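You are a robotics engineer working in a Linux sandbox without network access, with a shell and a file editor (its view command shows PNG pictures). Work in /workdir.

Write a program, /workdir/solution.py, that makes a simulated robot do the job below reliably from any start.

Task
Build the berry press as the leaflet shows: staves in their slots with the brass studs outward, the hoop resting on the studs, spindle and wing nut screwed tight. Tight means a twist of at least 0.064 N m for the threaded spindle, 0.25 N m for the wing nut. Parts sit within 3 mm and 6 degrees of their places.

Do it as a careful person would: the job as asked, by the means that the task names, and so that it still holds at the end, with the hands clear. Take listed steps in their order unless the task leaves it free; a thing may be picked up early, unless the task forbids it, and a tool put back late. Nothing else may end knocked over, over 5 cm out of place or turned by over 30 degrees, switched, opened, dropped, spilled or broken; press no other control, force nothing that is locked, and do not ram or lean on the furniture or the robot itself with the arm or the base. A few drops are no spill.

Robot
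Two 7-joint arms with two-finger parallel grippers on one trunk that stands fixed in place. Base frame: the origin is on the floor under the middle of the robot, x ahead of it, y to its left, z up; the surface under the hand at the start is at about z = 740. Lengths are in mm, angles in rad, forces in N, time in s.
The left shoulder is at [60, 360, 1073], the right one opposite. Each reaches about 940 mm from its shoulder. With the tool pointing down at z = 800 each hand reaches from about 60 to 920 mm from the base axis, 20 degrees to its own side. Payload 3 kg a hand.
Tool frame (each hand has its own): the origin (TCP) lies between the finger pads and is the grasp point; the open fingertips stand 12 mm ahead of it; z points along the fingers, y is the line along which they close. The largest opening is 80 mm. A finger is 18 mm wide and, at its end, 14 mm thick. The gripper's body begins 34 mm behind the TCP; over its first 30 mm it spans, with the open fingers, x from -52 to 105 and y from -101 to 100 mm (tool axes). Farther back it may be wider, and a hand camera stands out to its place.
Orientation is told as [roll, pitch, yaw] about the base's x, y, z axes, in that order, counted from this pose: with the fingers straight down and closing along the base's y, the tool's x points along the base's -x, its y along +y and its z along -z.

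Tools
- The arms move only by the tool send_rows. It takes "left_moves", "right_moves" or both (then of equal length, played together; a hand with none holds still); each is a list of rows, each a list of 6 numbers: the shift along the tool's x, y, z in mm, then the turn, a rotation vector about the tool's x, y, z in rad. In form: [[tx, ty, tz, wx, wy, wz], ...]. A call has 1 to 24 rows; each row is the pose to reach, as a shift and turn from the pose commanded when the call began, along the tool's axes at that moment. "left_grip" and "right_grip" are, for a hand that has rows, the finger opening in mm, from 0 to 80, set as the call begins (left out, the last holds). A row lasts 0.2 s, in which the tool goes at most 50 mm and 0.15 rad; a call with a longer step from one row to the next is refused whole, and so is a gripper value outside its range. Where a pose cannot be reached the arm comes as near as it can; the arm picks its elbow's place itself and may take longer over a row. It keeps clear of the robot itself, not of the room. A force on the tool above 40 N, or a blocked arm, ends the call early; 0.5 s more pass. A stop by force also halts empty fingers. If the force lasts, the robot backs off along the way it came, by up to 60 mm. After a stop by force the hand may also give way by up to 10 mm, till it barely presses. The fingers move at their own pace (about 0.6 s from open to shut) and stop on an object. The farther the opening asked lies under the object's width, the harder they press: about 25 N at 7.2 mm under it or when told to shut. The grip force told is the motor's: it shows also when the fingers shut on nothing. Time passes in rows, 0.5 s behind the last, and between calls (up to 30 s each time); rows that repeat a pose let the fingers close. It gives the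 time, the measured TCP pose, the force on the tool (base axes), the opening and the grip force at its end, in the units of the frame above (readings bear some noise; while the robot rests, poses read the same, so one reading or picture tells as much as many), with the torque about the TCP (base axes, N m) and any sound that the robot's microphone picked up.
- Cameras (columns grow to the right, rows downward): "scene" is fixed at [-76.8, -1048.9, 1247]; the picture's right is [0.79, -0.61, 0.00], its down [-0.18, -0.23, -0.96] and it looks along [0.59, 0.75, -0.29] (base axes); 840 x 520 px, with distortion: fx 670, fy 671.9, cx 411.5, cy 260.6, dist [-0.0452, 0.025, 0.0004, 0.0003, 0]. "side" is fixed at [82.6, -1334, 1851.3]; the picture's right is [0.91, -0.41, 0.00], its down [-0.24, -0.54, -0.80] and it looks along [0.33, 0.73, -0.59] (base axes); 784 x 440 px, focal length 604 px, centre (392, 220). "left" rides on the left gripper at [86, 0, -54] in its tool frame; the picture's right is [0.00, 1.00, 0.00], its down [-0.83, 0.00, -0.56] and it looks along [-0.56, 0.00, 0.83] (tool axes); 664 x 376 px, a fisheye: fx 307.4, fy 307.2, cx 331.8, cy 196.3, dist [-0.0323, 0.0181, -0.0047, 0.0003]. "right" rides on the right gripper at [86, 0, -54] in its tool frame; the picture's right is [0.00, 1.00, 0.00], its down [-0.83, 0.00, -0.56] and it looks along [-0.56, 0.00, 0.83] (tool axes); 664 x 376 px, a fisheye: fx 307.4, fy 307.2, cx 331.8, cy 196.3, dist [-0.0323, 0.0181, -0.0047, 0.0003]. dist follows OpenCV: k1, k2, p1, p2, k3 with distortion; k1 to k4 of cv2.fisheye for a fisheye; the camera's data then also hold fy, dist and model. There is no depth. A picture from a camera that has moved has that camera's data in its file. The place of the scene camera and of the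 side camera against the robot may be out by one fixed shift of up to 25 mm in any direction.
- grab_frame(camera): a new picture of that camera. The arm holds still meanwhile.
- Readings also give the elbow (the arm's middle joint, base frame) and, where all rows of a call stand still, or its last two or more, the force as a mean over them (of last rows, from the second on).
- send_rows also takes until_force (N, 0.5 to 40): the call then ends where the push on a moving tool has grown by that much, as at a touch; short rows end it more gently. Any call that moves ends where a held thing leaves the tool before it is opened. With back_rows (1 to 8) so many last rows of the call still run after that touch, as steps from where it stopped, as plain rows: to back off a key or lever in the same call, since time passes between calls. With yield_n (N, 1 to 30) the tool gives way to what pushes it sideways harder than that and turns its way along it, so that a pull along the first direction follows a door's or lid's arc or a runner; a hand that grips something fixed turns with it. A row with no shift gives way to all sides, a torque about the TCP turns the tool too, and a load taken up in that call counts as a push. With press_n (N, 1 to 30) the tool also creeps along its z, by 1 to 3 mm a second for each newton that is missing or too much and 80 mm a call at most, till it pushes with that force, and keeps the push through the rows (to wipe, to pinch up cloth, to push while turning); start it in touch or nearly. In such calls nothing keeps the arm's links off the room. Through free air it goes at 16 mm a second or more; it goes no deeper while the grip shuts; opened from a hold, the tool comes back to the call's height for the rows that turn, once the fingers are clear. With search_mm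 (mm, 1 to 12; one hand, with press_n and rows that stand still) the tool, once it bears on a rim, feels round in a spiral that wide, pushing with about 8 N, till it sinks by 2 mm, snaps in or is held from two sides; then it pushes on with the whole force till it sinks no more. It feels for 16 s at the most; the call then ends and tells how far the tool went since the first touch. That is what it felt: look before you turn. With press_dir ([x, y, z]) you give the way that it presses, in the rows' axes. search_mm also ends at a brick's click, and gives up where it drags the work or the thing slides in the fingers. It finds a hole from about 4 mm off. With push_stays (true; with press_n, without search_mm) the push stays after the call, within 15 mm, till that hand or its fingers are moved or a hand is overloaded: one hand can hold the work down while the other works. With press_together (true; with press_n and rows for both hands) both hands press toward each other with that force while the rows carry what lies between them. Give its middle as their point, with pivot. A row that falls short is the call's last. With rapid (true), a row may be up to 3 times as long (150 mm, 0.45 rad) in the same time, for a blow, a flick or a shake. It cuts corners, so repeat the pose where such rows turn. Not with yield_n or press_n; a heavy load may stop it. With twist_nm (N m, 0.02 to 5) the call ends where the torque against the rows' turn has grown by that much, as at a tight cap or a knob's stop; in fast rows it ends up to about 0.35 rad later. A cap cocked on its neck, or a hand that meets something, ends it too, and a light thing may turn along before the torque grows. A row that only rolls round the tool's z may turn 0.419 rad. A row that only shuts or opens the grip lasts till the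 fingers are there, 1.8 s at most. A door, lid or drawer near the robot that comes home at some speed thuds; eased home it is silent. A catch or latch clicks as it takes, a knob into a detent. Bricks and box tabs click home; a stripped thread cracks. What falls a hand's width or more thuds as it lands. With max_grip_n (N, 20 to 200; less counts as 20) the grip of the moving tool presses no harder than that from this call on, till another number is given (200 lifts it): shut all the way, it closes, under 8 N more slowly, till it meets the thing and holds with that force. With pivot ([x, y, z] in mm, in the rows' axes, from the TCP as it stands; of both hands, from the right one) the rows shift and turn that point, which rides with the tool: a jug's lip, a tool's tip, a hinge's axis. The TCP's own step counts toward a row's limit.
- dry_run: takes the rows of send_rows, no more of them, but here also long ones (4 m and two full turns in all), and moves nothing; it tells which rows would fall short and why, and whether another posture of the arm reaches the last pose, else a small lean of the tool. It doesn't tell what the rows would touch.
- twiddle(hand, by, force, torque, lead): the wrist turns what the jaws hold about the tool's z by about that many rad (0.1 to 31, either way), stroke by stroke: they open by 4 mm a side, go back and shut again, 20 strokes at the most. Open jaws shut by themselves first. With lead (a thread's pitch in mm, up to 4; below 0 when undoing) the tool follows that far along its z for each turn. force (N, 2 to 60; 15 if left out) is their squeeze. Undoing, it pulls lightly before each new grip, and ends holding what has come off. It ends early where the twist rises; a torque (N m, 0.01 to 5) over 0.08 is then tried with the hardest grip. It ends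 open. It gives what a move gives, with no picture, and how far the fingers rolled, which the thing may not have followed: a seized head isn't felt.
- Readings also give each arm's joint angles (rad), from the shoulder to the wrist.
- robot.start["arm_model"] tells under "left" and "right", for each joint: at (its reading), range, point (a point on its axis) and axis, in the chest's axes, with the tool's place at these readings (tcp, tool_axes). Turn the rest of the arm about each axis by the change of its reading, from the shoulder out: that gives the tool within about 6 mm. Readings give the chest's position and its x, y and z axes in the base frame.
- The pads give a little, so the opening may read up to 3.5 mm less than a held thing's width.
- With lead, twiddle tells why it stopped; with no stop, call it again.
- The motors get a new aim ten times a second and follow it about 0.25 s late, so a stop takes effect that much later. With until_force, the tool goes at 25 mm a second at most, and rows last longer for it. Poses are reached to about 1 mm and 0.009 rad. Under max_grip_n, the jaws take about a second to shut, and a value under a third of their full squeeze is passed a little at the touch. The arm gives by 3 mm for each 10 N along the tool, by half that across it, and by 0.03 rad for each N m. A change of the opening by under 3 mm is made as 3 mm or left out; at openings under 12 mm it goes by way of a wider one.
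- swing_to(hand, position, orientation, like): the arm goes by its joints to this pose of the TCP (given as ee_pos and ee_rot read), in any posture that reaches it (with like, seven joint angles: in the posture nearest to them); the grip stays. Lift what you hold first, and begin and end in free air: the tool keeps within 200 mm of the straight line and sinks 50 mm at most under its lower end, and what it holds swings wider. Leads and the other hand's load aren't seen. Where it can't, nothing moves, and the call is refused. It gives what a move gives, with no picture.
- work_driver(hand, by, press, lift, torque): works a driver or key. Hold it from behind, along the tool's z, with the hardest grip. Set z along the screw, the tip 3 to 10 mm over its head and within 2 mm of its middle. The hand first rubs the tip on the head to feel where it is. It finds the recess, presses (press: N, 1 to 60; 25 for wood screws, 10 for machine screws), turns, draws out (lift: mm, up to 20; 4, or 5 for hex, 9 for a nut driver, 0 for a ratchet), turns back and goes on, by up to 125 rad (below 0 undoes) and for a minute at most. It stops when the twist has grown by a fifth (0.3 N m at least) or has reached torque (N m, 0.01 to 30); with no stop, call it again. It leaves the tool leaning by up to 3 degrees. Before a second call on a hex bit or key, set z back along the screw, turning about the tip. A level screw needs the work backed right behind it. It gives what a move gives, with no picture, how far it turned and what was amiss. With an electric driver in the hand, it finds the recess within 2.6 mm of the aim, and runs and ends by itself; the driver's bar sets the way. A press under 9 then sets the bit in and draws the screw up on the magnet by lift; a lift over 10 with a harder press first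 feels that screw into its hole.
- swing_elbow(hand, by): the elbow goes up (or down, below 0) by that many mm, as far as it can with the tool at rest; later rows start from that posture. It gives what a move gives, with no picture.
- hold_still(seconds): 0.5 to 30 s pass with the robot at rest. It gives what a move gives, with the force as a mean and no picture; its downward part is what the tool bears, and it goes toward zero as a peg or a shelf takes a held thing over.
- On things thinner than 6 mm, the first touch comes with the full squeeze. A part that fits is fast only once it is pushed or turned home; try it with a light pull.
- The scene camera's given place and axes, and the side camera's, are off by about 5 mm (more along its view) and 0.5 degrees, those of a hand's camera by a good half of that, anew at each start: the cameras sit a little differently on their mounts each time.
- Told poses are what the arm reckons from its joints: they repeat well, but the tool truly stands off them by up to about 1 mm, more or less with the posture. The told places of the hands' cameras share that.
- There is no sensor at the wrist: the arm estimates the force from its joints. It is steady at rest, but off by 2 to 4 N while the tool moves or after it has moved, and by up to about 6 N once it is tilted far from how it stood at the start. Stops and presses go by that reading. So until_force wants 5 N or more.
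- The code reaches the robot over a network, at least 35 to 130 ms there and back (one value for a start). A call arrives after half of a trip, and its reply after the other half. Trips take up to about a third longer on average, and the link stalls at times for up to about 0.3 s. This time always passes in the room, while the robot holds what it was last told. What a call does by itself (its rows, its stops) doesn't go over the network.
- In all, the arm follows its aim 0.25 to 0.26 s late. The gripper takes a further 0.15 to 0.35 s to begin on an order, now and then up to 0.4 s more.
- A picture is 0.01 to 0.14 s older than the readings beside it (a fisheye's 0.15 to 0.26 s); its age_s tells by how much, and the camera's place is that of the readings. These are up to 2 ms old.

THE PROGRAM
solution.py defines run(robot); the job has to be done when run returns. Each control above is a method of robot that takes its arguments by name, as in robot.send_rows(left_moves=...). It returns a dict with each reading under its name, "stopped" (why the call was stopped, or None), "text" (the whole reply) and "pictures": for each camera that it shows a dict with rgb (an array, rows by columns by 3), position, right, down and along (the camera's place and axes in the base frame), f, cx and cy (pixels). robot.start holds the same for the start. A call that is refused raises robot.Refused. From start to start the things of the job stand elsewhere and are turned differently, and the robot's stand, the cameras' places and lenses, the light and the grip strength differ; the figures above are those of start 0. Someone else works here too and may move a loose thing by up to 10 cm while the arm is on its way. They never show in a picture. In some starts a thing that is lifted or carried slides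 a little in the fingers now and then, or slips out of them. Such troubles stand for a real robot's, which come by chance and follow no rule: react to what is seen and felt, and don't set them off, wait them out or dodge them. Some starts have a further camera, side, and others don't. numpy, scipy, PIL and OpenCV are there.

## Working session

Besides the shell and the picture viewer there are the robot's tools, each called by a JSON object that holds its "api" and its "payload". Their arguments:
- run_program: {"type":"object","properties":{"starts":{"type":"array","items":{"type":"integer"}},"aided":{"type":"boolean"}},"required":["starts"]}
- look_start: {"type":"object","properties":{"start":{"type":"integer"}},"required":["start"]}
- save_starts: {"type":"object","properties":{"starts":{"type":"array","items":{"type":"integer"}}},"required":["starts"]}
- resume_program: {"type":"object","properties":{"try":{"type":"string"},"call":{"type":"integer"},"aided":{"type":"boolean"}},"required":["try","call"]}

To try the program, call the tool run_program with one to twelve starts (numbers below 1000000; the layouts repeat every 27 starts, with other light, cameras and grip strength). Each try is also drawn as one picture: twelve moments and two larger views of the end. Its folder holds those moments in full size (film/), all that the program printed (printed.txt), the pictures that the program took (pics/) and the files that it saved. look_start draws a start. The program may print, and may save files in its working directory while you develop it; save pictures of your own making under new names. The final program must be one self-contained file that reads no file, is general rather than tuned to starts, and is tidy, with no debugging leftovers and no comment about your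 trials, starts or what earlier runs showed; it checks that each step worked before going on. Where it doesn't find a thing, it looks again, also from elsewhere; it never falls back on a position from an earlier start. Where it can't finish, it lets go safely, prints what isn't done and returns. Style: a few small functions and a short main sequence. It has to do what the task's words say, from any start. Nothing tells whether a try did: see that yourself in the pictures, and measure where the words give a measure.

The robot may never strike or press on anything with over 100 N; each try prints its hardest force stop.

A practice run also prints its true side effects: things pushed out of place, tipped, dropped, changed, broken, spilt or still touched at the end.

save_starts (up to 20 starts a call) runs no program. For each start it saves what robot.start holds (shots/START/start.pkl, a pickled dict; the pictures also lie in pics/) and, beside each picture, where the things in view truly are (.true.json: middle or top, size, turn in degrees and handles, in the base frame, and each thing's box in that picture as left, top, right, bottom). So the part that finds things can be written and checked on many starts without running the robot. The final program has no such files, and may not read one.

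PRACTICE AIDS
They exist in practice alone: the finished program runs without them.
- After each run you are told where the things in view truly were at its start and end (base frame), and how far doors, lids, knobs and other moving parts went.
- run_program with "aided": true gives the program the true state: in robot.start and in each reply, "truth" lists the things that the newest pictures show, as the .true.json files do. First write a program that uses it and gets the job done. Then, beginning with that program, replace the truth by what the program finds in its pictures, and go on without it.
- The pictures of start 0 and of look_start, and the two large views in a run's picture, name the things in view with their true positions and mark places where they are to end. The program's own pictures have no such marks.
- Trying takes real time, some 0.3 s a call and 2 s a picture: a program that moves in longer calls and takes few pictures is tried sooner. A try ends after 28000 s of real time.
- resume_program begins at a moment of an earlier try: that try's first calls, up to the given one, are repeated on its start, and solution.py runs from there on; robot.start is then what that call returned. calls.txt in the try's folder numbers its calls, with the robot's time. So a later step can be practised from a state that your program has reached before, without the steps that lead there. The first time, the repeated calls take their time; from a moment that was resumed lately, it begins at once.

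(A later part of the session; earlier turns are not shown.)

```bash
cd /workdir && cat src/a_geometry.py src/b_things.py
```

```text
"""Builds the berry press. Lengths are in mm, angles in rad; a pose is a 4 x 4 matrix."""
import collections
import functools
import itertools

import cv2
import numpy as np
from numpy.linalg import inv, norm
from scipy.spatial.transform import Rotation

PI = np.pi
AFAR = np.array([0, 1000, 0])
STILL = np.eye(4)
DOWN = np.diag([-1.0, 1, -1, 1])


# ---------------------------------------------------------------- poses and solids

def pose(position=(0, 0, 0), turn=(0, 0, 0)):
    matrix = np.eye(4)
    matrix[:3, :3] = cv2.Rodrigues(np.array(turn, float))[0]
    matrix[:3, 3] = position
    return matrix


def shift(x=0, y=0, z=0):
    return pose((x, y, z))


def turn(x=0, y=0, z=0):
    return pose(turn=(x, y, z))


def moved(frame, points):
    return points @ frame[:3, :3].T + frame[:3, 3]


def unit(vector):
    return vector / (norm(vector) + 1e-9)


def as_row(step):
    return np.r_[step[:3, 3], Rotation.from_matrix(step[:3, :3]).as_rotvec()]


def around(count):
    return np.arange(count) * 2 * PI / count


def line(start, end, step):
    """Edge elements along a line; each is a point and a second one just beside it."""
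    start, span = np.array(start, float), np.subtract(end, start)
    count = max(1, int(norm(span) / step))
    shares = (np.arange(count)[:, None] + [1, 1.01]) / (count + 1)
    return start + shares[..., None] * span


def circle(radius, z, step):
    angles = around(max(12, int(2 * PI * radius / step)))[:, None] + [0, 0.01]
    return np.stack([radius * np.cos(angles), radius * np.sin(angles), np.full_like(angles, z)], -1)


def chain(corners, step):
    return np.vstack([line(a, b, step) for a, b in zip(corners, corners[1:])])


class Box:
    def __init__(self, *spans, at=STILL):
        self.spans, self.at, self.back = np.sort(np.array(spans, float)), at, inv(at)
        self.points = self.edges(AFAR, 5)[:, 0]

    def own_axes(self, points):
        return points

    def distance(self, points):
        """Signed distance of points from the surface."""
        local = self.own_axes(moved(self.back, points))
        beyond = np.maximum(self.spans[:, 0] - local, local - self.spans[:, 1])
        return norm(np.maximum(beyond, 0), axis=-1) + np.minimum(beyond.max(-1), 0)

    def edges(self, eye, step):
        pairs = itertools.combinations(itertools.product(*self.spans), 2)
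        return moved(self.at, np.vstack([line(a, b, step) for a, b in pairs if np.not_equal(a, b).sum() == 1]))


class Tube(Box):
    """Given by its span of radii and its span of heights; a rod's radii start below zero."""

    def own_axes(self, points):
        return np.stack([np.hypot(points[..., 0], points[..., 1]), points[..., 2]], -1)

    def edges(self, eye, step):
        radii, heights = self.spans
        x, y, _ = moved(self.back, eye)
        grazing = np.arccos(min(1, radii[1] / np.hypot(x, y)))
        side = line((radii[1], 0, heights[0]), (radii[1], 0, heights[1]), step)
        sides = [moved(turn(z=np.arctan2(y, x) + angle), side) for angle in (grazing, -grazing)]
        return moved(self.at, np.vstack([circle(r, z, step) for r in radii if r > 0 for z in heights] + sides))


class Shape:
    """A thing made of solids. Blunt solids show no edges, marks are further edges, texture serves the rough search only."""
    SIGHT = np.r_[np.arange(0.6, 8, 1.2), np.arange(8, 130, 2.4)][:, None]

    def __init__(self, *sharp, blunt=(), marks=(), texture=(), step=3):
        self.sharp, self.solids, self.marks, self.texture, self.step = sharp, [*sharp, *blunt], list(marks), list(texture), step
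        self.points = np.vstack([solid.points for solid in self.solids] or [mark[:, 0] for mark in marks])
        self.middle = (self.points.min(0) + self.points.max(0)) / 2

    def core(self):
        """Some points well inside the thing."""
        points = np.random.default_rng(0).uniform(self.points.min(0), self.points.max(0), (9000, 3))
        return points[self.distance(points) < -1][:50]

    def distance(self, points):
        return np.min([solid.distance(points) for solid in self.solids], 0)

    def outline(self, eye, rough=False):
        """The edge elements that the thing itself does not hide from the eye."""
        edges = np.vstack([solid.edges(eye, self.step) for solid in self.sharp] + self.marks + self.texture * rough)
        edges = edges[::len(edges) // 200 + 1] if rough else edges
        if not self.solids:
            return edges
        rays = eye - edges[:, :1]
        return edges[self.distance(edges[:, :1] + rays / norm(rays, axis=-1, keepdims=True) * self.SIGHT).min(1) > -0.25]


def gap(shape, place, obstacles):
    """The least distance between a shape and any of the (shape, pose) pairs."""
    return min([min(other.distance(moved(inv(at) @ place, shape.points)).min(),
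                    shape.distance(moved(inv(place) @ at, other.points)).min()) for other, at in obstacles] + [100])


# ---------------------------------------------------------------- the kit and the gripper

Grip = collections.namedtuple("Grip", "tool width cost")
Kind = collections.namedtuple("Kind", "name shape colour rests grips twins")


def rod(radius, bottom, top, at=STILL):
    return Tube((-radius, radius), (bottom, top), at=at)


def spun(count, *places, span=2 * PI):
    return [turn(z=span * k / count) @ place for place in places or [STILL] for k in range(count)]


def grips(width, places, leans):
    """Tool poses in a thing's axes; leans maps each lean (above zero the camera rises) to its cost."""
    return [Grip(place @ turn(y=lean) @ DOWN, width, cost) for place in places for lean, cost in leans.items()]


def lying(height, middle, tip=turn(y=PI / 2)):
    return shift(z=height) @ tip @ shift(z=-middle)


def both_sides(opening):
    return [np.diag([1, side, 1, 1]) @ shift(y=opening / 2) for side in (1, -1)]


@functools.cache
def fingers(opening):
    blocks = ((-9, 9), (0, 14), (-7, 11)), ((-10, 10), (5, 18), (-16, -6)), ((-11, 11), (5, 27), (-40, -16))
    return Shape(blunt=[Box(*spans, at=side) for spans in blocks for side in both_sides(opening)])


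@functools.cache
def gripper(opening):
    return Shape(blunt=[*fingers(opening).solids, Box((-22, 22), (-103, 103), (-60, -34)), Box((-32, 32), (-103, 103), (-105, -60)),
                        Box((-52, -22), (-22, 22), (-84, -44)), Box((72, 112), (-16, 16), (-85, -45)),
                        Box((30, 75), (-8, 8), (-105, -68)), rod(48, -260, -105)])


def pads(opening):
    rims = [(8.8, 2, 9.23), (8.85, 9.54, 9.23), (9.7, 9.25, -5.37)], [(7.7, 9.03, -5.6), (-6.65, 7.47, -7.25), (-6.9, 2, -7)]
    return Shape(marks=[moved(shift(y=0.27) @ side, chain(rim, 1.1)) for rim in rims for side in both_sides(opening)])


GREY, OAK, DARK, BRASS, RED = (1, 1, 1.14, 0.08), (1.35, 1, 0.73, 0.1), (1.35, 1, 0.92, 0.12), (1.2, 1, 0.58, 0.17), (2.7, 1, 1.05, 0.2)
UPRIGHT = {0: 0, 0.25: 1, -0.25: 1, 0.5: 2, -0.5: 2}
ROUND = spun(16)
FLIP = shift(z=56) @ turn(y=PI)

BENCH = Shape(*[Box((-149, 149), (126 * s, 404 * s), (0, 10)) for s in (1, -1)],
              *[Box((x - 16, x + 16), (135, 395), (10, 20)) for x in (-120, -60)],
              Tube((7.5, 16), (10, 34), at=shift(105, -360)), rod(5, 10, 24, shift(12, -365)),
              Box((-124, -61), (-372, -354), (10, 19.3)), step=6)
TABLE_AND_LEAFLET = Shape(blunt=[Box((-400, 400), (-700, 700), (-50, 0)),
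                                 Box((0, 80), (-160, 330), (0, 300), at=shift(245) @ turn(y=0.35))])
TABLE_EDGE = -200
RACK = [shift(x, y, 10) @ turn(z=PI) for x in (-121, -61) for y in range(161, 370, 52)]
SOCKET = shift(105, -360, 10)

SLOTS = spun(10, turn(z=PI / 10) @ shift(51.17, 0, 34))
SLOT_RIM = chain([(-5.48, -13.1, 18.2), (5.48, -13.1, 18.2), (5.48, 13.1, 18.2), (-5.48, 13.1, 18.2), (-5.48, -13.1, 18.2)], 4)
SPOUT = rod(6, 0, 30, shift(86, 0, 33) @ turn(y=PI / 2 + 0.2))
PAN = Kind("pan", Shape(
    blunt=[Tube((82.2, 86), (20, 54)), Tube((41.7, 62.1), (20, 52.2)), rod(86, 20, 33.4), rod(68, 0, 20), SPOUT],
    marks=[circle(r, z, 5) for r, z in ((86, 54), (82.2, 54), (62.1, 52.2), (41.7, 52.2), (6.6, 33.4))]
    + [moved(slot, SLOT_RIM) for slot in SLOTS]),
    None, [STILL], grips(4, spun(24, *[shift(84, 0, 54) @ turn(z=s * PI / 2) for s in (1, -1)]), {0: 0}), [STILL])
SPINDLE = Kind("spindle", Shape(rod(6, 0, 168), step=2), GREY, [STILL, *spun(32, lying(6, 84), span=PI)],
               grips(12, spun(16, shift(z=155)), UPRIGHT), ROUND)
STRAINER = Kind("strainer disc", Shape(Tube((6.7, 40.5), (0, 2.8)), Tube((6.7, 11), (2.8, 22)), step=2), GREY, [STILL],
                grips(22, spun(16, shift(z=18.5)), {0.8: 0, 0.65: 3, 0.3: 5, 0: 4}), ROUND)
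SPRING = Kind("spring", Shape(Tube((7.3, 11.3), (0, 56)), texture=[circle(11.3, z, 2.5) for z in range(6, 52, 5)], step=1.5), GREY,
              [STILL, *spun(14, lying(11.3, 28), span=PI)],
              grips(23, spun(16, shift(z=44)), {0.8: 0, 0: 2})
              + grips(23, [end @ side @ shift(4, 0, 34) for end in (STILL, FLIP) for side in spun(2)], {1.15: 3})
              + grips(23, [end @ side @ shift(-4, 0, 34) for end in (STILL, FLIP) for side in spun(2)], {-1.05: 3, -0.8: 3})
              + grips(23, [end @ side @ shift(-4, 0, 20) for end in (STILL, FLIP) for side in spun(2)], {-0.8: 5}),
              ROUND + spun(16, FLIP))
STAVE = Kind("stave", Shape(Box((-5, 5), (-12.5, 12.5), (0, 100)), rod(4, 5, 13, shift(z=75) @ turn(y=PI / 2))), OAK,
             spun(16), grips(25, [shift(z=99) @ turn(z=PI)], {0: 0}), [STILL])
HOOP = Kind("hoop", Shape(Tube((59.5, 62), (0, 16)), *[Box((-5, 5), (62 * s, 83 * s), (0, 16)) for s in (1, -1)], step=4), None,
            spun(12, span=PI), grips(10, spun(2, shift(0, 74, 14) @ turn(z=-PI / 2)), {0: 0, -0.25: 1.5, 0.25: 1.5}), spun(2))
PLATE = Kind("pressure plate", Shape(Tube((6.8, 44.3), (0, 14)), Tube((6.8, 12), (14, 30)), step=2), OAK, [STILL],
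             grips(24, spun(16, shift(z=27.5)), UPRIGHT), ROUND)
SPACER = Kind("spacer", Shape(Tube((7.4, 23), (0, 16)), step=2), DARK, [STILL],
              grips(46, spun(16, shift(z=14)), UPRIGHT), ROUND)
WASHER = Kind("washer", Shape(Tube((7.2, 15), (0, 4)), step=1.5), BRASS, [STILL],
              grips(30, spun(16, shift(z=6)), {0: 0}), ROUND)
NUT = Kind("wing nut", Shape(Tube((6.3, 12), (0, 20)), *[Box((11.4 * s, 27 * s), (-3.6, 3.6), (5.6, 25)) for s in (1, -1)], step=1.5),
           RED, spun(10, span=PI) + spun(20, lying(12, 12, turn(x=PI / 2))),
           grips(24, spun(2, shift(z=15)), {0: 0}), ROUND)
```

```bash
cd /workdir && cat src/c_vision.py src/d_hand.py
```

```text
# ---------------------------------------------------------------- vision

class View:
    """One picture of a hand camera, with the pose and opening of that hand."""

    def __init__(self, picture, tool, opening, mount, tint):
        self.tool, self.opening, self.camera, self.tint = tool, round(opening), tool @ mount, tint
        self.focus = np.array([picture["f"], picture["fy"]], np.float32)
        self.centre = np.array([picture["cx"], picture["cy"]], np.float32)
        self.lens = [float(k) for k in picture["dist"]]
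        light = (picture["rgb"].astype(np.float32) / 255) ** 2.2
        self.light = cv2.GaussianBlur(light * (0.15 / np.percentile(light[:, 100:-100, 0], 50)), (0, 0), 0.6)
        self.field = np.zeros(light.shape[:2], np.float32)
        cv2.circle(self.field, (light.shape[1] // 2, light.shape[0] // 2), 322, 1e6, -1)
        self.field[:4] = self.field[-4:] = self.field[:, :20] = self.field[:, -20:] = 0
        self.depth = self.field

    def edginess(self):
        """Eight layers, one for each direction: how clearly an edge runs that way near each pixel."""
        shade = np.sqrt(self.light + 0.003)
        right, down = cv2.Sobel(shade, -1, 1, 0), cv2.Sobel(shade, -1, 0, 1)
        strength = norm(np.hypot(right, down), axis=2) + 1e-6
        layers = [cv2.dilate(np.minimum(strength / 0.25, 1) * (norm(down * np.cos(a) - right * np.sin(a), axis=2) / strength) ** 8,
                             np.ones((3, 3))) for a in around(8) / 2]
        return layers - np.mean(layers, 0) / 2

    @functools.lru_cache(4)
    def likeness(self, colour):
        """How near each pixel's hue is to a colour, which is told against the boards' own and with a tolerance."""
        if colour is None:
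            return np.ones_like(self.field)
        shade = np.sqrt(cv2.GaussianBlur(self.light, (0, 0), 1) / self.tint + 1e-5)
        angle = np.arccos(np.minimum(shade @ colour[:3] / norm(shade, axis=2) / norm(colour[:3]), 1))
        return (1 / (1 + (angle / colour[3] / 1.4) ** 4)).astype(np.float32)

    def pixels(self, points):
        """Where points given in the camera's axes lie in the picture."""
        radius = np.hypot(points[..., 0], points[..., 1]) + 1e-6
        angle = np.arctan2(radius, points[..., 2])
        square, (a, b, c, d) = np.minimum(angle * angle, 2), self.lens
        scale = angle * (1 + square * (a + square * (b + square * (c + square * d)))) / radius
        return points[..., :2] * scale[..., None] * self.focus + self.centre

    def read(self, image, pixels, *layer):
        column = np.clip(pixels[..., 0] + 0.5, 0, self.field.shape[1] - 1).astype(int)
        row = np.clip(pixels[..., 1] + 0.5, 0, self.field.shape[0] - 1).astype(int)
        return image[(*layer, row, column)]

    def at(self, image, points):
        return self.read(image, self.pixels(moved(inv(self.camera), points)))

    def behind(self, things, lead=0):
        """Notes which parts of the picture the fingers and these (shape, pose) pairs cover, and from how far on."""
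        covers = []
        for shape, place in [(fingers(self.opening), self.tool), *things]:
            covers += [moved(inv(self.camera) @ place, solid.points) for solid in shape.solids]
        self.depth = self.field.copy()
        for distance, points in sorted(((norm(points.mean(0)) - lead, points) for points in covers), key=lambda cover: -cover[0]):
            if points[:, 2].min() > 0:
                hull = cv2.convexHull(np.round(self.pixels(points)).astype(np.int32))
                cv2.fillConvexPoly(self.depth, hull, distance)
                cv2.polylines(self.depth, [hull], True, distance, 3)
        self.depth = np.minimum(self.depth, self.field)
        return self

    def match(self, edges, window):
        """For edge elements in the camera's axes: the nearest edge in the picture, its normal and strength."""
        ends = self.pixels(edges)
        spot, along = ends[:, 0], ends[:, 1] - ends[:, 0]
        along /= norm(along, axis=1, keepdims=True) + 1e-12
        across = along[:, ::-1] * (-1, 1)
        steps = np.arange(-window - 1, window + 1.01, 0.25)
        grid = spot[:, None] + across[:, None] * steps[:, None]
        profile = np.mean([cv2.remap(self.light, (grid + side * along[:, None]).astype(np.float32), None, cv2.INTER_CUBIC)
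                           for side in (-1.5, 0, 1.5)], 0)
        level = np.sqrt(np.maximum(profile.mean(1, keepdims=True), 0) + 0.003)
        slope = 11 * norm((profile[:, 4:] - profile[:, :-4]) / level, axis=2)
        before, middle, after, steps = slope[:, :-2], slope[:, 1:-1], slope[:, 2:], steps[3:-3]
        peaks = (middle >= before) & (middle > after) & (middle > 0.25)
        best = np.arange(len(spot)), (peaks * np.minimum(middle, 1.2) * np.exp(-(steps / window) ** 2)).argmax(1)
        bend = np.minimum(before[best] - 2 * middle[best] + after[best], -1e-9)
        offset = steps[best[1]] + 0.25 * np.clip(0.5 * (before[best] - after[best]) / bend, -1, 1)
        return spot + across * offset[:, None], across, peaks[best] * np.minimum(middle[best], 1)

    def visible(self, shape, place):
        """The edge elements of a thing, placed in the camera's axes, that the picture can show."""
        edges = shape.outline(inv(place)[:3, 3])
        points = moved(place, edges[:, 0])
        return edges[self.read(self.depth, self.pixels(points)) > norm(points, axis=1)]

    def scan(self, shape, guesses, reach, colour=None, axes=STILL):
        """Slides each guess by up to reach along the x and y of axes. Gives (score, pose) pairs, the best first."""
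        found = []
        for guess in guesses:
            place = inv(self.camera) @ guess
            edges = moved(place, shape.outline(inv(place)[:3, 3], rough=True))
            along = np.diff(self.pixels(edges), axis=1)[:, 0]
            layer = np.round(np.arctan2(along[:, 1], along[:, 0]) * 8 / PI).astype(int) % 8
            steps = np.linspace(-reach, reach, 2 * int(110 * reach / norm(moved(place, shape.middle)) + 0.9) + 1)
            shifts = np.array(list(itertools.product(steps, steps))) @ axes[:3, :2].T
            slid = (shifts @ self.camera[:3, :3])[:, None]
            pixels = self.pixels((edges[:, 0] + slid).astype(np.float32))
            shown = self.read(self.depth, pixels) > norm(edges[:, 0], axis=1)
            scores = np.where(shown, self.read(self.edginess, pixels, layer), 0.15).mean(1)
            if colour:
                scores *= np.minimum(1, 0.2 + self.read(self.likeness(colour), self.pixels(moved(place, shape.core) + slid)).mean(1))
            found.append((scores.max(), pose(shifts[scores.argmax()]) @ guess))
        return sorted(found, key=lambda pair: -pair[0])

    def settle(self, kind, guesses, reach, spread, axes=STILL):
        """Finds a thing near one of the guesses; spread tells how far it may shift and turn along the axes."""
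        score, guess = self.scan(kind.shape, guesses, reach, kind.colour, axes)[0]
        frame = axes.copy()
        frame[:3, 3] = moved(guess, kind.shape.middle)
        return Sighting(score, *refine(self, kind.shape, guess, spread, frame))


Sighting = collections.namedtuple("Sighting", "score agreement place")


def fit(sightings, spread, windows=(4, 2.5, 1.5, 1.5)):
    """Finds the values x that lay the shapes' edges on the pictures' edges.

    A sighting is (view, shape, place), where place(x) is the shape's pose in the camera's axes;
    spread tells how far each value is expected to lie from zero. Gives x and the share of edges that agree.
    """
    spread = np.array(spread, float)
    x = np.zeros(len(spread))
    for window in windows:
        found = []
        for view, shape, place in sightings:
            edges = view.visible(shape, place(x * spread))
            if len(edges) < 12:
                return x * spread, 0
            found.append((view, place, edges[:, 0], *view.match(moved(place(x * spread), edges), window)))
        strength = np.concatenate([entry[-1] for entry in found])

        def misses(x):
            return np.concatenate([((view.pixels(moved(place(x * spread), points)) - spots) * across).sum(1)
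                                   for view, place, points, spots, across, _ in found])

        for _ in range(3):
            miss = misses(x)
            slopes = np.array([(misses(x + nudge) - miss) / 1e-3 for nudge in 1e-3 * np.eye(len(x))])
            weighted = slopes * strength / (1 + (4 * miss / window) ** 2) / 0.6 ** 2
            x = x - np.linalg.solve(weighted @ slopes.T + np.eye(len(x)), weighted @ miss + x)
    return x * spread, np.mean(np.minimum(2 * strength, 1) / (1 + (misses(x) / 0.7) ** 4))


def refine(view, shape, guess, spread, frame, **options):
    """Corrects a thing's pose by shifts and turns along the axes of frame. Gives the agreement and the pose."""
    ahead, rest = inv(view.camera) @ frame, inv(frame) @ guess
    x, agreement = fit([(view, shape, lambda x: ahead @ pose(x[:3], x[3:]) @ rest)], spread, **options)
    return agreement, frame @ pose(x[:3], x[3:]) @ rest
# ---------------------------------------------------------------- the hands

def swing_and_yaw(tool):
    """Splits an orientation into its lean from straight down and its turn about the vertical."""
    axis = np.cross([0, 0, -1], tool[:3, 2])
    swing = unit(axis) * np.arctan2(norm(axis), -tool[2, 2])
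    upright = inv(pose(turn=swing)) @ tool @ DOWN
    return swing, np.arctan2(upright[1, 0], upright[0, 0])


def at_height(tool, z):
    return shift(z=z - tool[2, 3]) @ tool


class Hand:
    REACH, FLANGE, OFFSET, LIMB = 715, 207, 88, 385

    def __init__(self, robot, side):
        self.robot, self.side, self.sign = robot, side, 1 if side == "left" else -1
        self.read(robot.start)
        self.aim, self.tint = self.tool, np.ones(3)
        self.shoulder = np.add(robot.start["chest position"], robot.start["arm_model"][side]["point"][0])
        self.home = pose(self.shoulder + (440, 120 * self.sign, -20)) @ DOWN
        picture = robot.start["pictures"][side]
        axes = Rotation.from_matrix(np.transpose([picture[axis] for axis in ("right", "down", "along")]))
        self.mount = inv(self.tool) @ pose(picture["position"], axes.as_rotvec())

    def read(self, reply):
        axes = Rotation.from_euler("xyz", reply[self.side + "_ee_rot"])
        self.tool = pose(reply[self.side + "_ee_pos"], axes.as_rotvec()) @ DOWN
        self.opening = reply[self.side + "_width"]
        return reply

    def posture(self, tool):
        """For a pose of the tool: the wrist's place, how well it is bent, and the last joint's turn from mid range."""
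        flange = tool[:3, 3] - self.FLANGE * tool[:3, 2]
        half = (self.shoulder - flange) / 2
        elbow = half + (0, 0, np.sqrt(max(0, self.LIMB ** 2 - half @ half)))
        inward, forearm = unit(half @ tool[:3, :2]), unit(elbow) @ tool[:3, :2]
        wound = (np.arctan2(forearm[1], forearm[0]) + self.sign * PI / 4 + PI) % (2 * PI) - PI
        return flange + self.OFFSET * tool[:3, :2] @ inward, forearm @ inward, wound

    def strain(self, tool):
        """What a pose of the tool costs the arm: near zero if easy, infinite if out of reach."""
        wrist, bend, wound = self.posture(tool)
        stretch = norm(wrist - self.shoulder)
        if stretch > self.REACH or bend < 0.05 or tool[2, 2] > -0.3:
            return np.inf
        return (max(0, stretch - 670) / 22) ** 2 + (max(0, 0.5 - bend) / 0.25) ** 2 + 0.1 * wound ** 2 + (wound / 2.4) ** 6

    def path(self, start, target, pace=45):
        """Poses along the straight line, one for each row, turning the way that the wrist allows."""
        (swing, yaw), (end_swing, end_yaw) = swing_and_yaw(start), swing_and_yaw(target)
        spin = (end_yaw - yaw + PI) % (2 * PI) - PI
        if abs(spin) > 0.3:
            spin += 2 * PI * np.round((self.posture(target)[2] - self.posture(start)[2] - spin) / (2 * PI))
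        way = target[:3, 3] - start[:3, 3]
        count = int(max(norm(way) / pace, (abs(spin) + norm(end_swing - swing)) / 0.145)) + 1
        return [pose(start[:3, 3] + way * share, swing + (end_swing - swing) * share) @ turn(z=yaw + spin * share) @ DOWN
                for share in np.arange(1, count + 1) / count]

    def send(self, poses, grip=None, **options):
        """Runs through the poses, one row each. Tells why that was cut short, if it was."""
        if grip is not None:
            options[self.side + "_grip"] = float(np.clip(grip, 0, 80))
        for first in range(0, len(poses), 24):
            rows = poses[first:first + 24]
            options[self.side + "_moves"] = [as_row(inv(self.aim) @ row).tolist() for row in rows]
            stopped = self.read(self.robot.send_rows(**options))["stopped"]
            lag = as_row(inv(rows[-1]) @ self.tool)
            self.aim = self.tool if stopped or norm(lag[:3]) > 2.5 or norm(lag[3:]) > 0.025 else rows[-1]
            if stopped:
                return stopped

    def move(self, *targets, pace=45, **options):
        """Goes to the poses along straight lines, coming to rest at each corner."""
        rows = []
        for start, target in zip((self.aim, *targets), targets):
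            rows += rows[-1:] + self.path(start, target, pace)
        return self.send(rows, **options)

    def steer(self, target, point):
        """Goes to a pose so exactly that a point given in the tool's axes is off by a few tenths at most."""
        self.move(target, target, pace=10)
        for gain in (1, 0.8, 0.7, 0.7, 0.7):
            miss = moved(target, point) - moved(self.tool, point)
            if norm(miss[:2]) < 0.3:
                break
            aim = pose(gain * np.clip(miss, -2, 2)) @ self.aim
            self.send([shift(z=6) @ aim, aim, aim, aim])

    def set_fingers(self, opening):
        self.send([self.aim], grip=opening)

    def holds(self, width):
        return -4.5 < self.opening - width < 3

    def look(self):
        self.read(self.robot.hold_still(seconds=0.5))
        picture = self.robot.grab_frame(camera=self.side)["pictures"][self.side]
        return View(picture, self.tool, self.opening, self.mount, self.tint)
```

```bash
cd /workdir && cat src/e_scene.py src/f_plan.py
```

```text
# ---------------------------------------------------------------- where things are

LOOSE = (3, 3, 4, 0.08, 0.08, 0.1)
LEVEL = (2, 2, 1, 0.0005, 0.0005, 0.02)
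SURVEY = (-100, -265), (70, -265), (-90, 265), (70, 265), (-130, -430), (100, -430), (-130, -60), (120, -90), (-110, 430), (100, 90)


class Stuck(Exception):
    pass


class Thing:
    def __init__(self, kind, place=None):
        self.kind, self.place = kind, place


def wobbles(kind, place):
    """A pose, and the same tipped and turned a little about the thing's middle."""
    middle = pose(moved(place, kind.shape.middle))
    tips = [STILL] + [turn(0.2 * np.cos(a), 0.2 * np.sin(a)) for a in around(8)]
    turns = (0, -0.1, 0.1) if len(kind.rests) > 1 else (0,)
    return [middle @ tip @ turn(z=angle) @ inv(middle) @ place for tip in tips for angle in turns]


def unrolled(kind, place):
    """A round thing that lies on its side, told with its y level."""
    if kind not in (SPRING, SPINDLE) or abs(place[2, 2]) > 0.7:
        return place
    return place @ turn(z=np.arctan2(-place[2, 1], -place[2, 0]))


class Scene:
    def __init__(self, robot):
        self.hands = Hand(robot, "left"), Hand(robot, "right")
        self.bench, self.pan = None, Thing(PAN)
        self.things, self.fitted = [self.pan], []

    def add(self, kind, place=None):
        self.things.append(Thing(kind, place))
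        return self.things[-1]

    def besides(self, *left_out):
        return [(thing.kind.shape, thing.place) for thing in self.things if thing not in left_out and thing.place is not None]

    def grounded(self, view, kind, place):
        """Slides a guess along the line of sight onto whatever part of the bench lies under it."""
        middle = moved(place, kind.shape.middle)
        ray = middle - view.camera[:3, 3]
        for height in (19.3, 10, 0):
            step = ray * (height - 5) / ray[2]
            if BENCH.distance(np.r_[moved(inv(self.bench), middle + step)[:2], height - 1]) < 0:
                break
        return pose(step) @ place

    def search(self, view, thing):
        """Seeks a thing all over the part of the table that the picture shows well."""
        kind = thing.kind
        view.behind(self.besides(thing), lead=60)
        likely = cv2.dilate(view.likeness(kind.colour) * (view.depth == view.field.max()), np.ones((90, 90))) * (view.field > 0)
        spots = [self.bench @ shift(x, y, 5) for x in range(TABLE_EDGE + 10, 200, 64) for y in range(-576, 577, 64)]
        spots = [spot for spot in spots if norm((spot - view.camera)[:3, 3]) < 480 and view.at(likely, spot[:3, 3]) > 0.6]
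        guesses = view.scan(kind.shape, [spot @ rest for spot in spots for rest in kind.rests], 32, kind.colour)[:5]
        found = [view.settle(kind, wobbles(kind, self.grounded(view, kind, guess)), 7, LOOSE) for _, guess in guesses]
        return max(found, key=lambda seen: seen.score * seen.agreement, default=Sighting(0, 0, None))

    def follow(self, view, thing):
        """Corrects a thing's pose from a picture. Tells whether it still is about where it was."""
        guesses, spread = ([thing.place], LEVEL) if thing is self.pan else (wobbles(thing.kind, thing.place), LOOSE)
        seen = view.behind(self.besides(thing)).settle(thing.kind, guesses, 12, spread)
        if seen.agreement > 0.5:
            for fitted in self.fitted if thing is self.pan else ():
                fitted.place = seen.place @ inv(thing.place) @ fitted.place
            thing.place = unrolled(thing.kind, seen.place)
        return seen.agreement > 0.5

    def route(self, hand, start, target, carried=None, hold=None):
        """Poses that lead up, across and down, over everything on the way."""
        points = gripper(80).points if carried is None else np.vstack([gripper(80).points, moved(hold, carried.kind.shape.points)])
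        way = [start] + hand.path(start, target)
        hang = max(-(points @ row[2, :3]).min() for row in way)
        tops = [moved(place, shape.points)[:, 2].max() for shape, place in self.besides(carried)
                if min(norm((row - place)[:2, 3]) for row in way) < 190]
        height = max(tops + [self.bench[2, 3] + 90]) + 15 + hang
        return [at_height(tool, max(height, tool[2, 3])) for tool in (start, target)] + [target]

    def go(self, hand, target, carried=None, hold=None, grip=None):
        """Takes a hand to a pose, after the other one has made room. Tells why that was cut short, if it was."""
        for idle in self.hands:
            if idle is not hand and norm((idle.aim - idle.home)[:3, 3]) > 20:
                idle.move(*self.route(idle, idle.aim, idle.home))
        step = as_row(inv(hand.aim) @ target)
        if norm(step[:3]) < 20 and norm(step[3:]) < 0.15:
            return hand.move(target, grip=grip)
        up, *onward = self.route(hand, hand.aim, target, carried, hold)
        return hand.move(up) or hand.move(*onward, grip=grip)

    def look_at(self, point, height=255):
        """Takes a picture of a point of the table with the hand that has it easier."""
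        hand = min(self.hands, key=lambda hand: norm(point - hand.shoulder))
        way = (point - hand.shoulder)[:2]
        x, y = hand.shoulder[:2] + unit(way) * np.clip(norm(way) - 50, 400, 740)
        self.go(hand, shift(x, y, self.bench[2, 3] + height) @ turn(z=np.arctan2(way[1], way[0])) @ DOWN, grip=80)
        return hand.look()

    def find(self, things, first=()):
        """Looks from one place after another till all the things are found; doubtful finds get a closer look."""
        spots = [*first, *[moved(self.bench, np.array([x, y, 0])) for x, y in SURVEY]]
        spots, doubts = [(spot, 255) for spot in spots], []
        for thing in things:
            thing.place = None
        while missing := [thing for thing in things if thing.place is None]:
            if not spots:
                raise Stuck(f"the {missing[0].kind.name} is nowhere to be seen")
            view = self.look_at(*spots.pop(0))
            for thing in missing:
                seen = self.search(view, thing)
                if seen.score > 0.53 and seen.agreement > 0.55:
                    thing.place = unrolled(thing.kind, seen.place)
                elif seen.score > 0.42 and all(norm(seen.place[:3, 3] - doubt) > 40 for doubt in doubts):
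                    doubts.append(seen.place[:3, 3])
                    spots.insert(1, (doubts[-1], 170))

    def measure_mount(self, hand):
        """Finds how a camera sits on its hand from where it sees the finger pads."""
        view = hand.look()
        shape = pads(hand.opening)
        guess = view.scan(shape, [view.tool @ shift(z=z) for z in range(-16, 17)], 16, axes=view.tool)[0][1]
        agreement, place = refine(view, shape, guess, (3, 3, 3, 0.005, 0.005, 0.005), view.camera)
        if agreement < 0.6:
            raise Stuck(f"the {hand.side} camera does not show the fingers")
        hand.mount = inv(place) @ view.camera
        view.camera = view.tool @ hand.mount
        return view

    def find_bench(self, hand):
        """Finds the two boards, and measures their colour as this hand's camera shows it."""
        for x, y in ((600, 280), (660, 150), (600, 400)):
            hand.move(at_height(hand.home, hand.aim[2, 3]), pose(hand.shoulder * (1, 0, 1) + (x, hand.sign * (360 - y), -50)) @ DOWN)
            view = hand.look().behind([])
            guesses = [shift(x, y, 740) @ turn(z=angle) for x in (680, 780) for y in range(-200, 201, 100)
                       for angle in np.arange(-0.15, 0.16, 0.03)]
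            guess = view.scan(BENCH, guesses, 50)[0][1]
            agreement, place = refine(view, BENCH, guess, (5, 5, 3, 0.001, 0.001, 0.03), guess, windows=(8, 5, 3, 2, 1.5))
            if agreement > 0.5:
                self.bench = place
                shades = view.at(view.light, moved(place, BENCH.core))[view.at(view.depth, moved(place, BENCH.core)) > 1000]
                hand.tint = np.median(shades / shades[:, 1:2], 0)
                return
        raise Stuck("the boards are nowhere to be seen")

    def find_pan(self, point):
        """Finds the pan: first its middle, then its slots, then which way the spout points."""
        for offset in ((-60, 0, 0), (-60, 90, 0), (-60, -90, 0), (-170, 0, 0)):
            view = self.look_at(point + offset).behind(self.besides(self.pan))
            guesses = [self.bench @ shift(x, y) for x in range(-140, 200, 60) for y in range(-120, 121, 60)]
            middle = view.scan(PAN.shape, guesses, 30)[0][1]
            seen = view.settle(PAN, [middle @ twist for twist in spun(12, span=PI / 5)], 4, LEVEL)
            if seen.agreement > 0.6 and seen.score > 0.5:
                grey = lambda place: view.at(view.likeness(GREY), moved(place, SPOUT.at[:3, 3] + np.outer(range(6, 26), SPOUT.at[:3, 2]))).mean()
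                self.pan.place = max((seen.place @ twist for twist in spun(10)),
                                     key=lambda place: grey(place) - max(grey(place @ shift(y=side)) for side in (14, -14)))
                return
        raise Stuck("the pan is nowhere to be seen")

    def calibrate(self, hand, own_pads):
        """Sets a camera's mount exactly: seen from three sides, the pan has to come out in one place."""
        views = []
        for yaw in (0.3, -0.9, -2.1):
            self.go(hand, pose(self.pan.place[:3, 3] + (0, 0, 190)) @ turn(z=hand.sign * yaw) @ shift(-45) @ DOWN, grip=80)
            views.append(hand.look())
            if not self.follow(views[-1], self.pan):
                raise Stuck("the pan is not where it was")
        camera = lambda x: inv(hand.mount @ pose(x[:3], x[3:6]))
        pan = lambda x: self.pan.place @ pose(x[6:9], x[9:])
        x, _ = fit([(own_pads, pads(80), camera)] + [(view, PAN.shape, lambda x, view=view: camera(x) @ inv(view.tool) @ pan(x)) for view in views],
                   (2, 2, 2, 0.005, 0.005, 0.005, 2, 2, 2, 0.001, 0.001, 0.02))
        hand.mount, self.pan.place = inv(camera(x)), pan(x)


# ---------------------------------------------------------------- choosing grips

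Plan = collections.namedtuple("Plan", "cost hand thing grip goal")
PLAY = 14
HOVER = shift(z=-50)


def floor_gap(scene, tool, opening):
    points = moved(inv(scene.bench) @ tool, gripper(opening).points)
    return min(BENCH.distance(points).min(), TABLE_AND_LEAFLET.distance(points).min())


def room(scene, hand, tool, opening, thing):
    """How far gripper and wrist stay from everything but that thing."""
    near = [(shape, place) for shape, place in scene.besides(thing) if norm((place - tool)[:3, 3]) < 380]
    wrist = hand.posture(tool)[0]
    wrist_gaps = [shape.distance(moved(inv(place), wrist)) - 68 for shape, place in near + [(TABLE_AND_LEAFLET, scene.bench)]]
    return min(gap(gripper(opening), tool, near), *wrist_gaps)


def crowding(scene, hand, tool, opening, thing):
    """What it costs to have the hand there: zero if it is well clear, infinite if it would bump into something."""
    floor = floor_gap(scene, tool, opening)
    free = room(scene, hand, tool, opening, thing) if floor > -4 else 0
    return np.inf if free < 0.8 else 4 * max(0, 1 - free / 14) ** 2 + 0.5 * max(0, 1 - floor) ** 2


def best_plan(scene, things, goals, hands=None):
    """The cheapest way to take one of the things to one of the goals, or None."""
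    options = []
    for hand, thing in itertools.product(hands or scene.hands, things):
        for number, grip in enumerate(thing.kind.grips):
            cost = grip.cost + hand.strain(thing.place @ grip.tool) + norm((hand.aim - thing.place @ grip.tool)[:3, :3]) / 8
            if cost < np.inf:
                options += [(cost + hand.strain(goal @ grip.tool), hand, thing, number, goal) for goal in goals]

    @functools.cache
    def taking(hand, thing, number):
        grip = thing.kind.grips[number]
        tool = thing.place @ grip.tool
        cost = crowding(scene, hand, tool, grip.width + PLAY, thing)
        return cost if cost == np.inf else cost + crowding(scene, hand, tool @ HOVER, grip.width + PLAY, thing)

    best = Plan(np.inf, *[None] * 4)
    for cost, hand, thing, number, goal in sorted(options, key=lambda option: option[0]):
        grip = thing.kind.grips[number]
        if cost >= best.cost:
            break
        if cost + taking(hand, thing, number) < best.cost:
            corners = scene.route(hand, thing.place @ grip.tool, goal @ grip.tool, thing, inv(grip.tool))[:2]
            cost += taking(hand, thing, number) + sum(hand.strain(corner) for corner in corners) / 4
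            if cost < best.cost:
                cost += crowding(scene, hand, goal @ grip.tool, grip.width + PLAY, thing)
                best = min(best, Plan(cost, hand, thing, grip, goal), key=lambda plan: plan.cost)
    return best if best.hand else None


def work_place(scene):
    """Where on the table the pan is best within reach of both hands, and can be drawn to without touching anything."""
    start = scene.pan.place
    others = scene.besides(scene.pan)

    def stretch(spot):
        left, right = [norm((spot[:3, 3] - hand.shoulder)[:2]) for hand in scene.hands]
        return (max(left + 50, right) - 600) + abs(moved(inv(scene.bench), spot[:3, 3])[1]) / 4

    spots = [scene.bench @ shift(x, y) for x in range(TABLE_EDGE + 85, 100, 12) for y in range(-36, 37, 12)]
    for spot in sorted(spots, key=stretch):
        way = (spot - start)[:3, 3] * (1, 1, 0)
        if all(gap(PAN.shape, pose(way * share) @ start, others) > margin for share, margin in ((1, 18), (0.8, 12), (0.6, 10), (0.4, 6), (0.2, 3))):
            return pose(way) @ start
    return start
```

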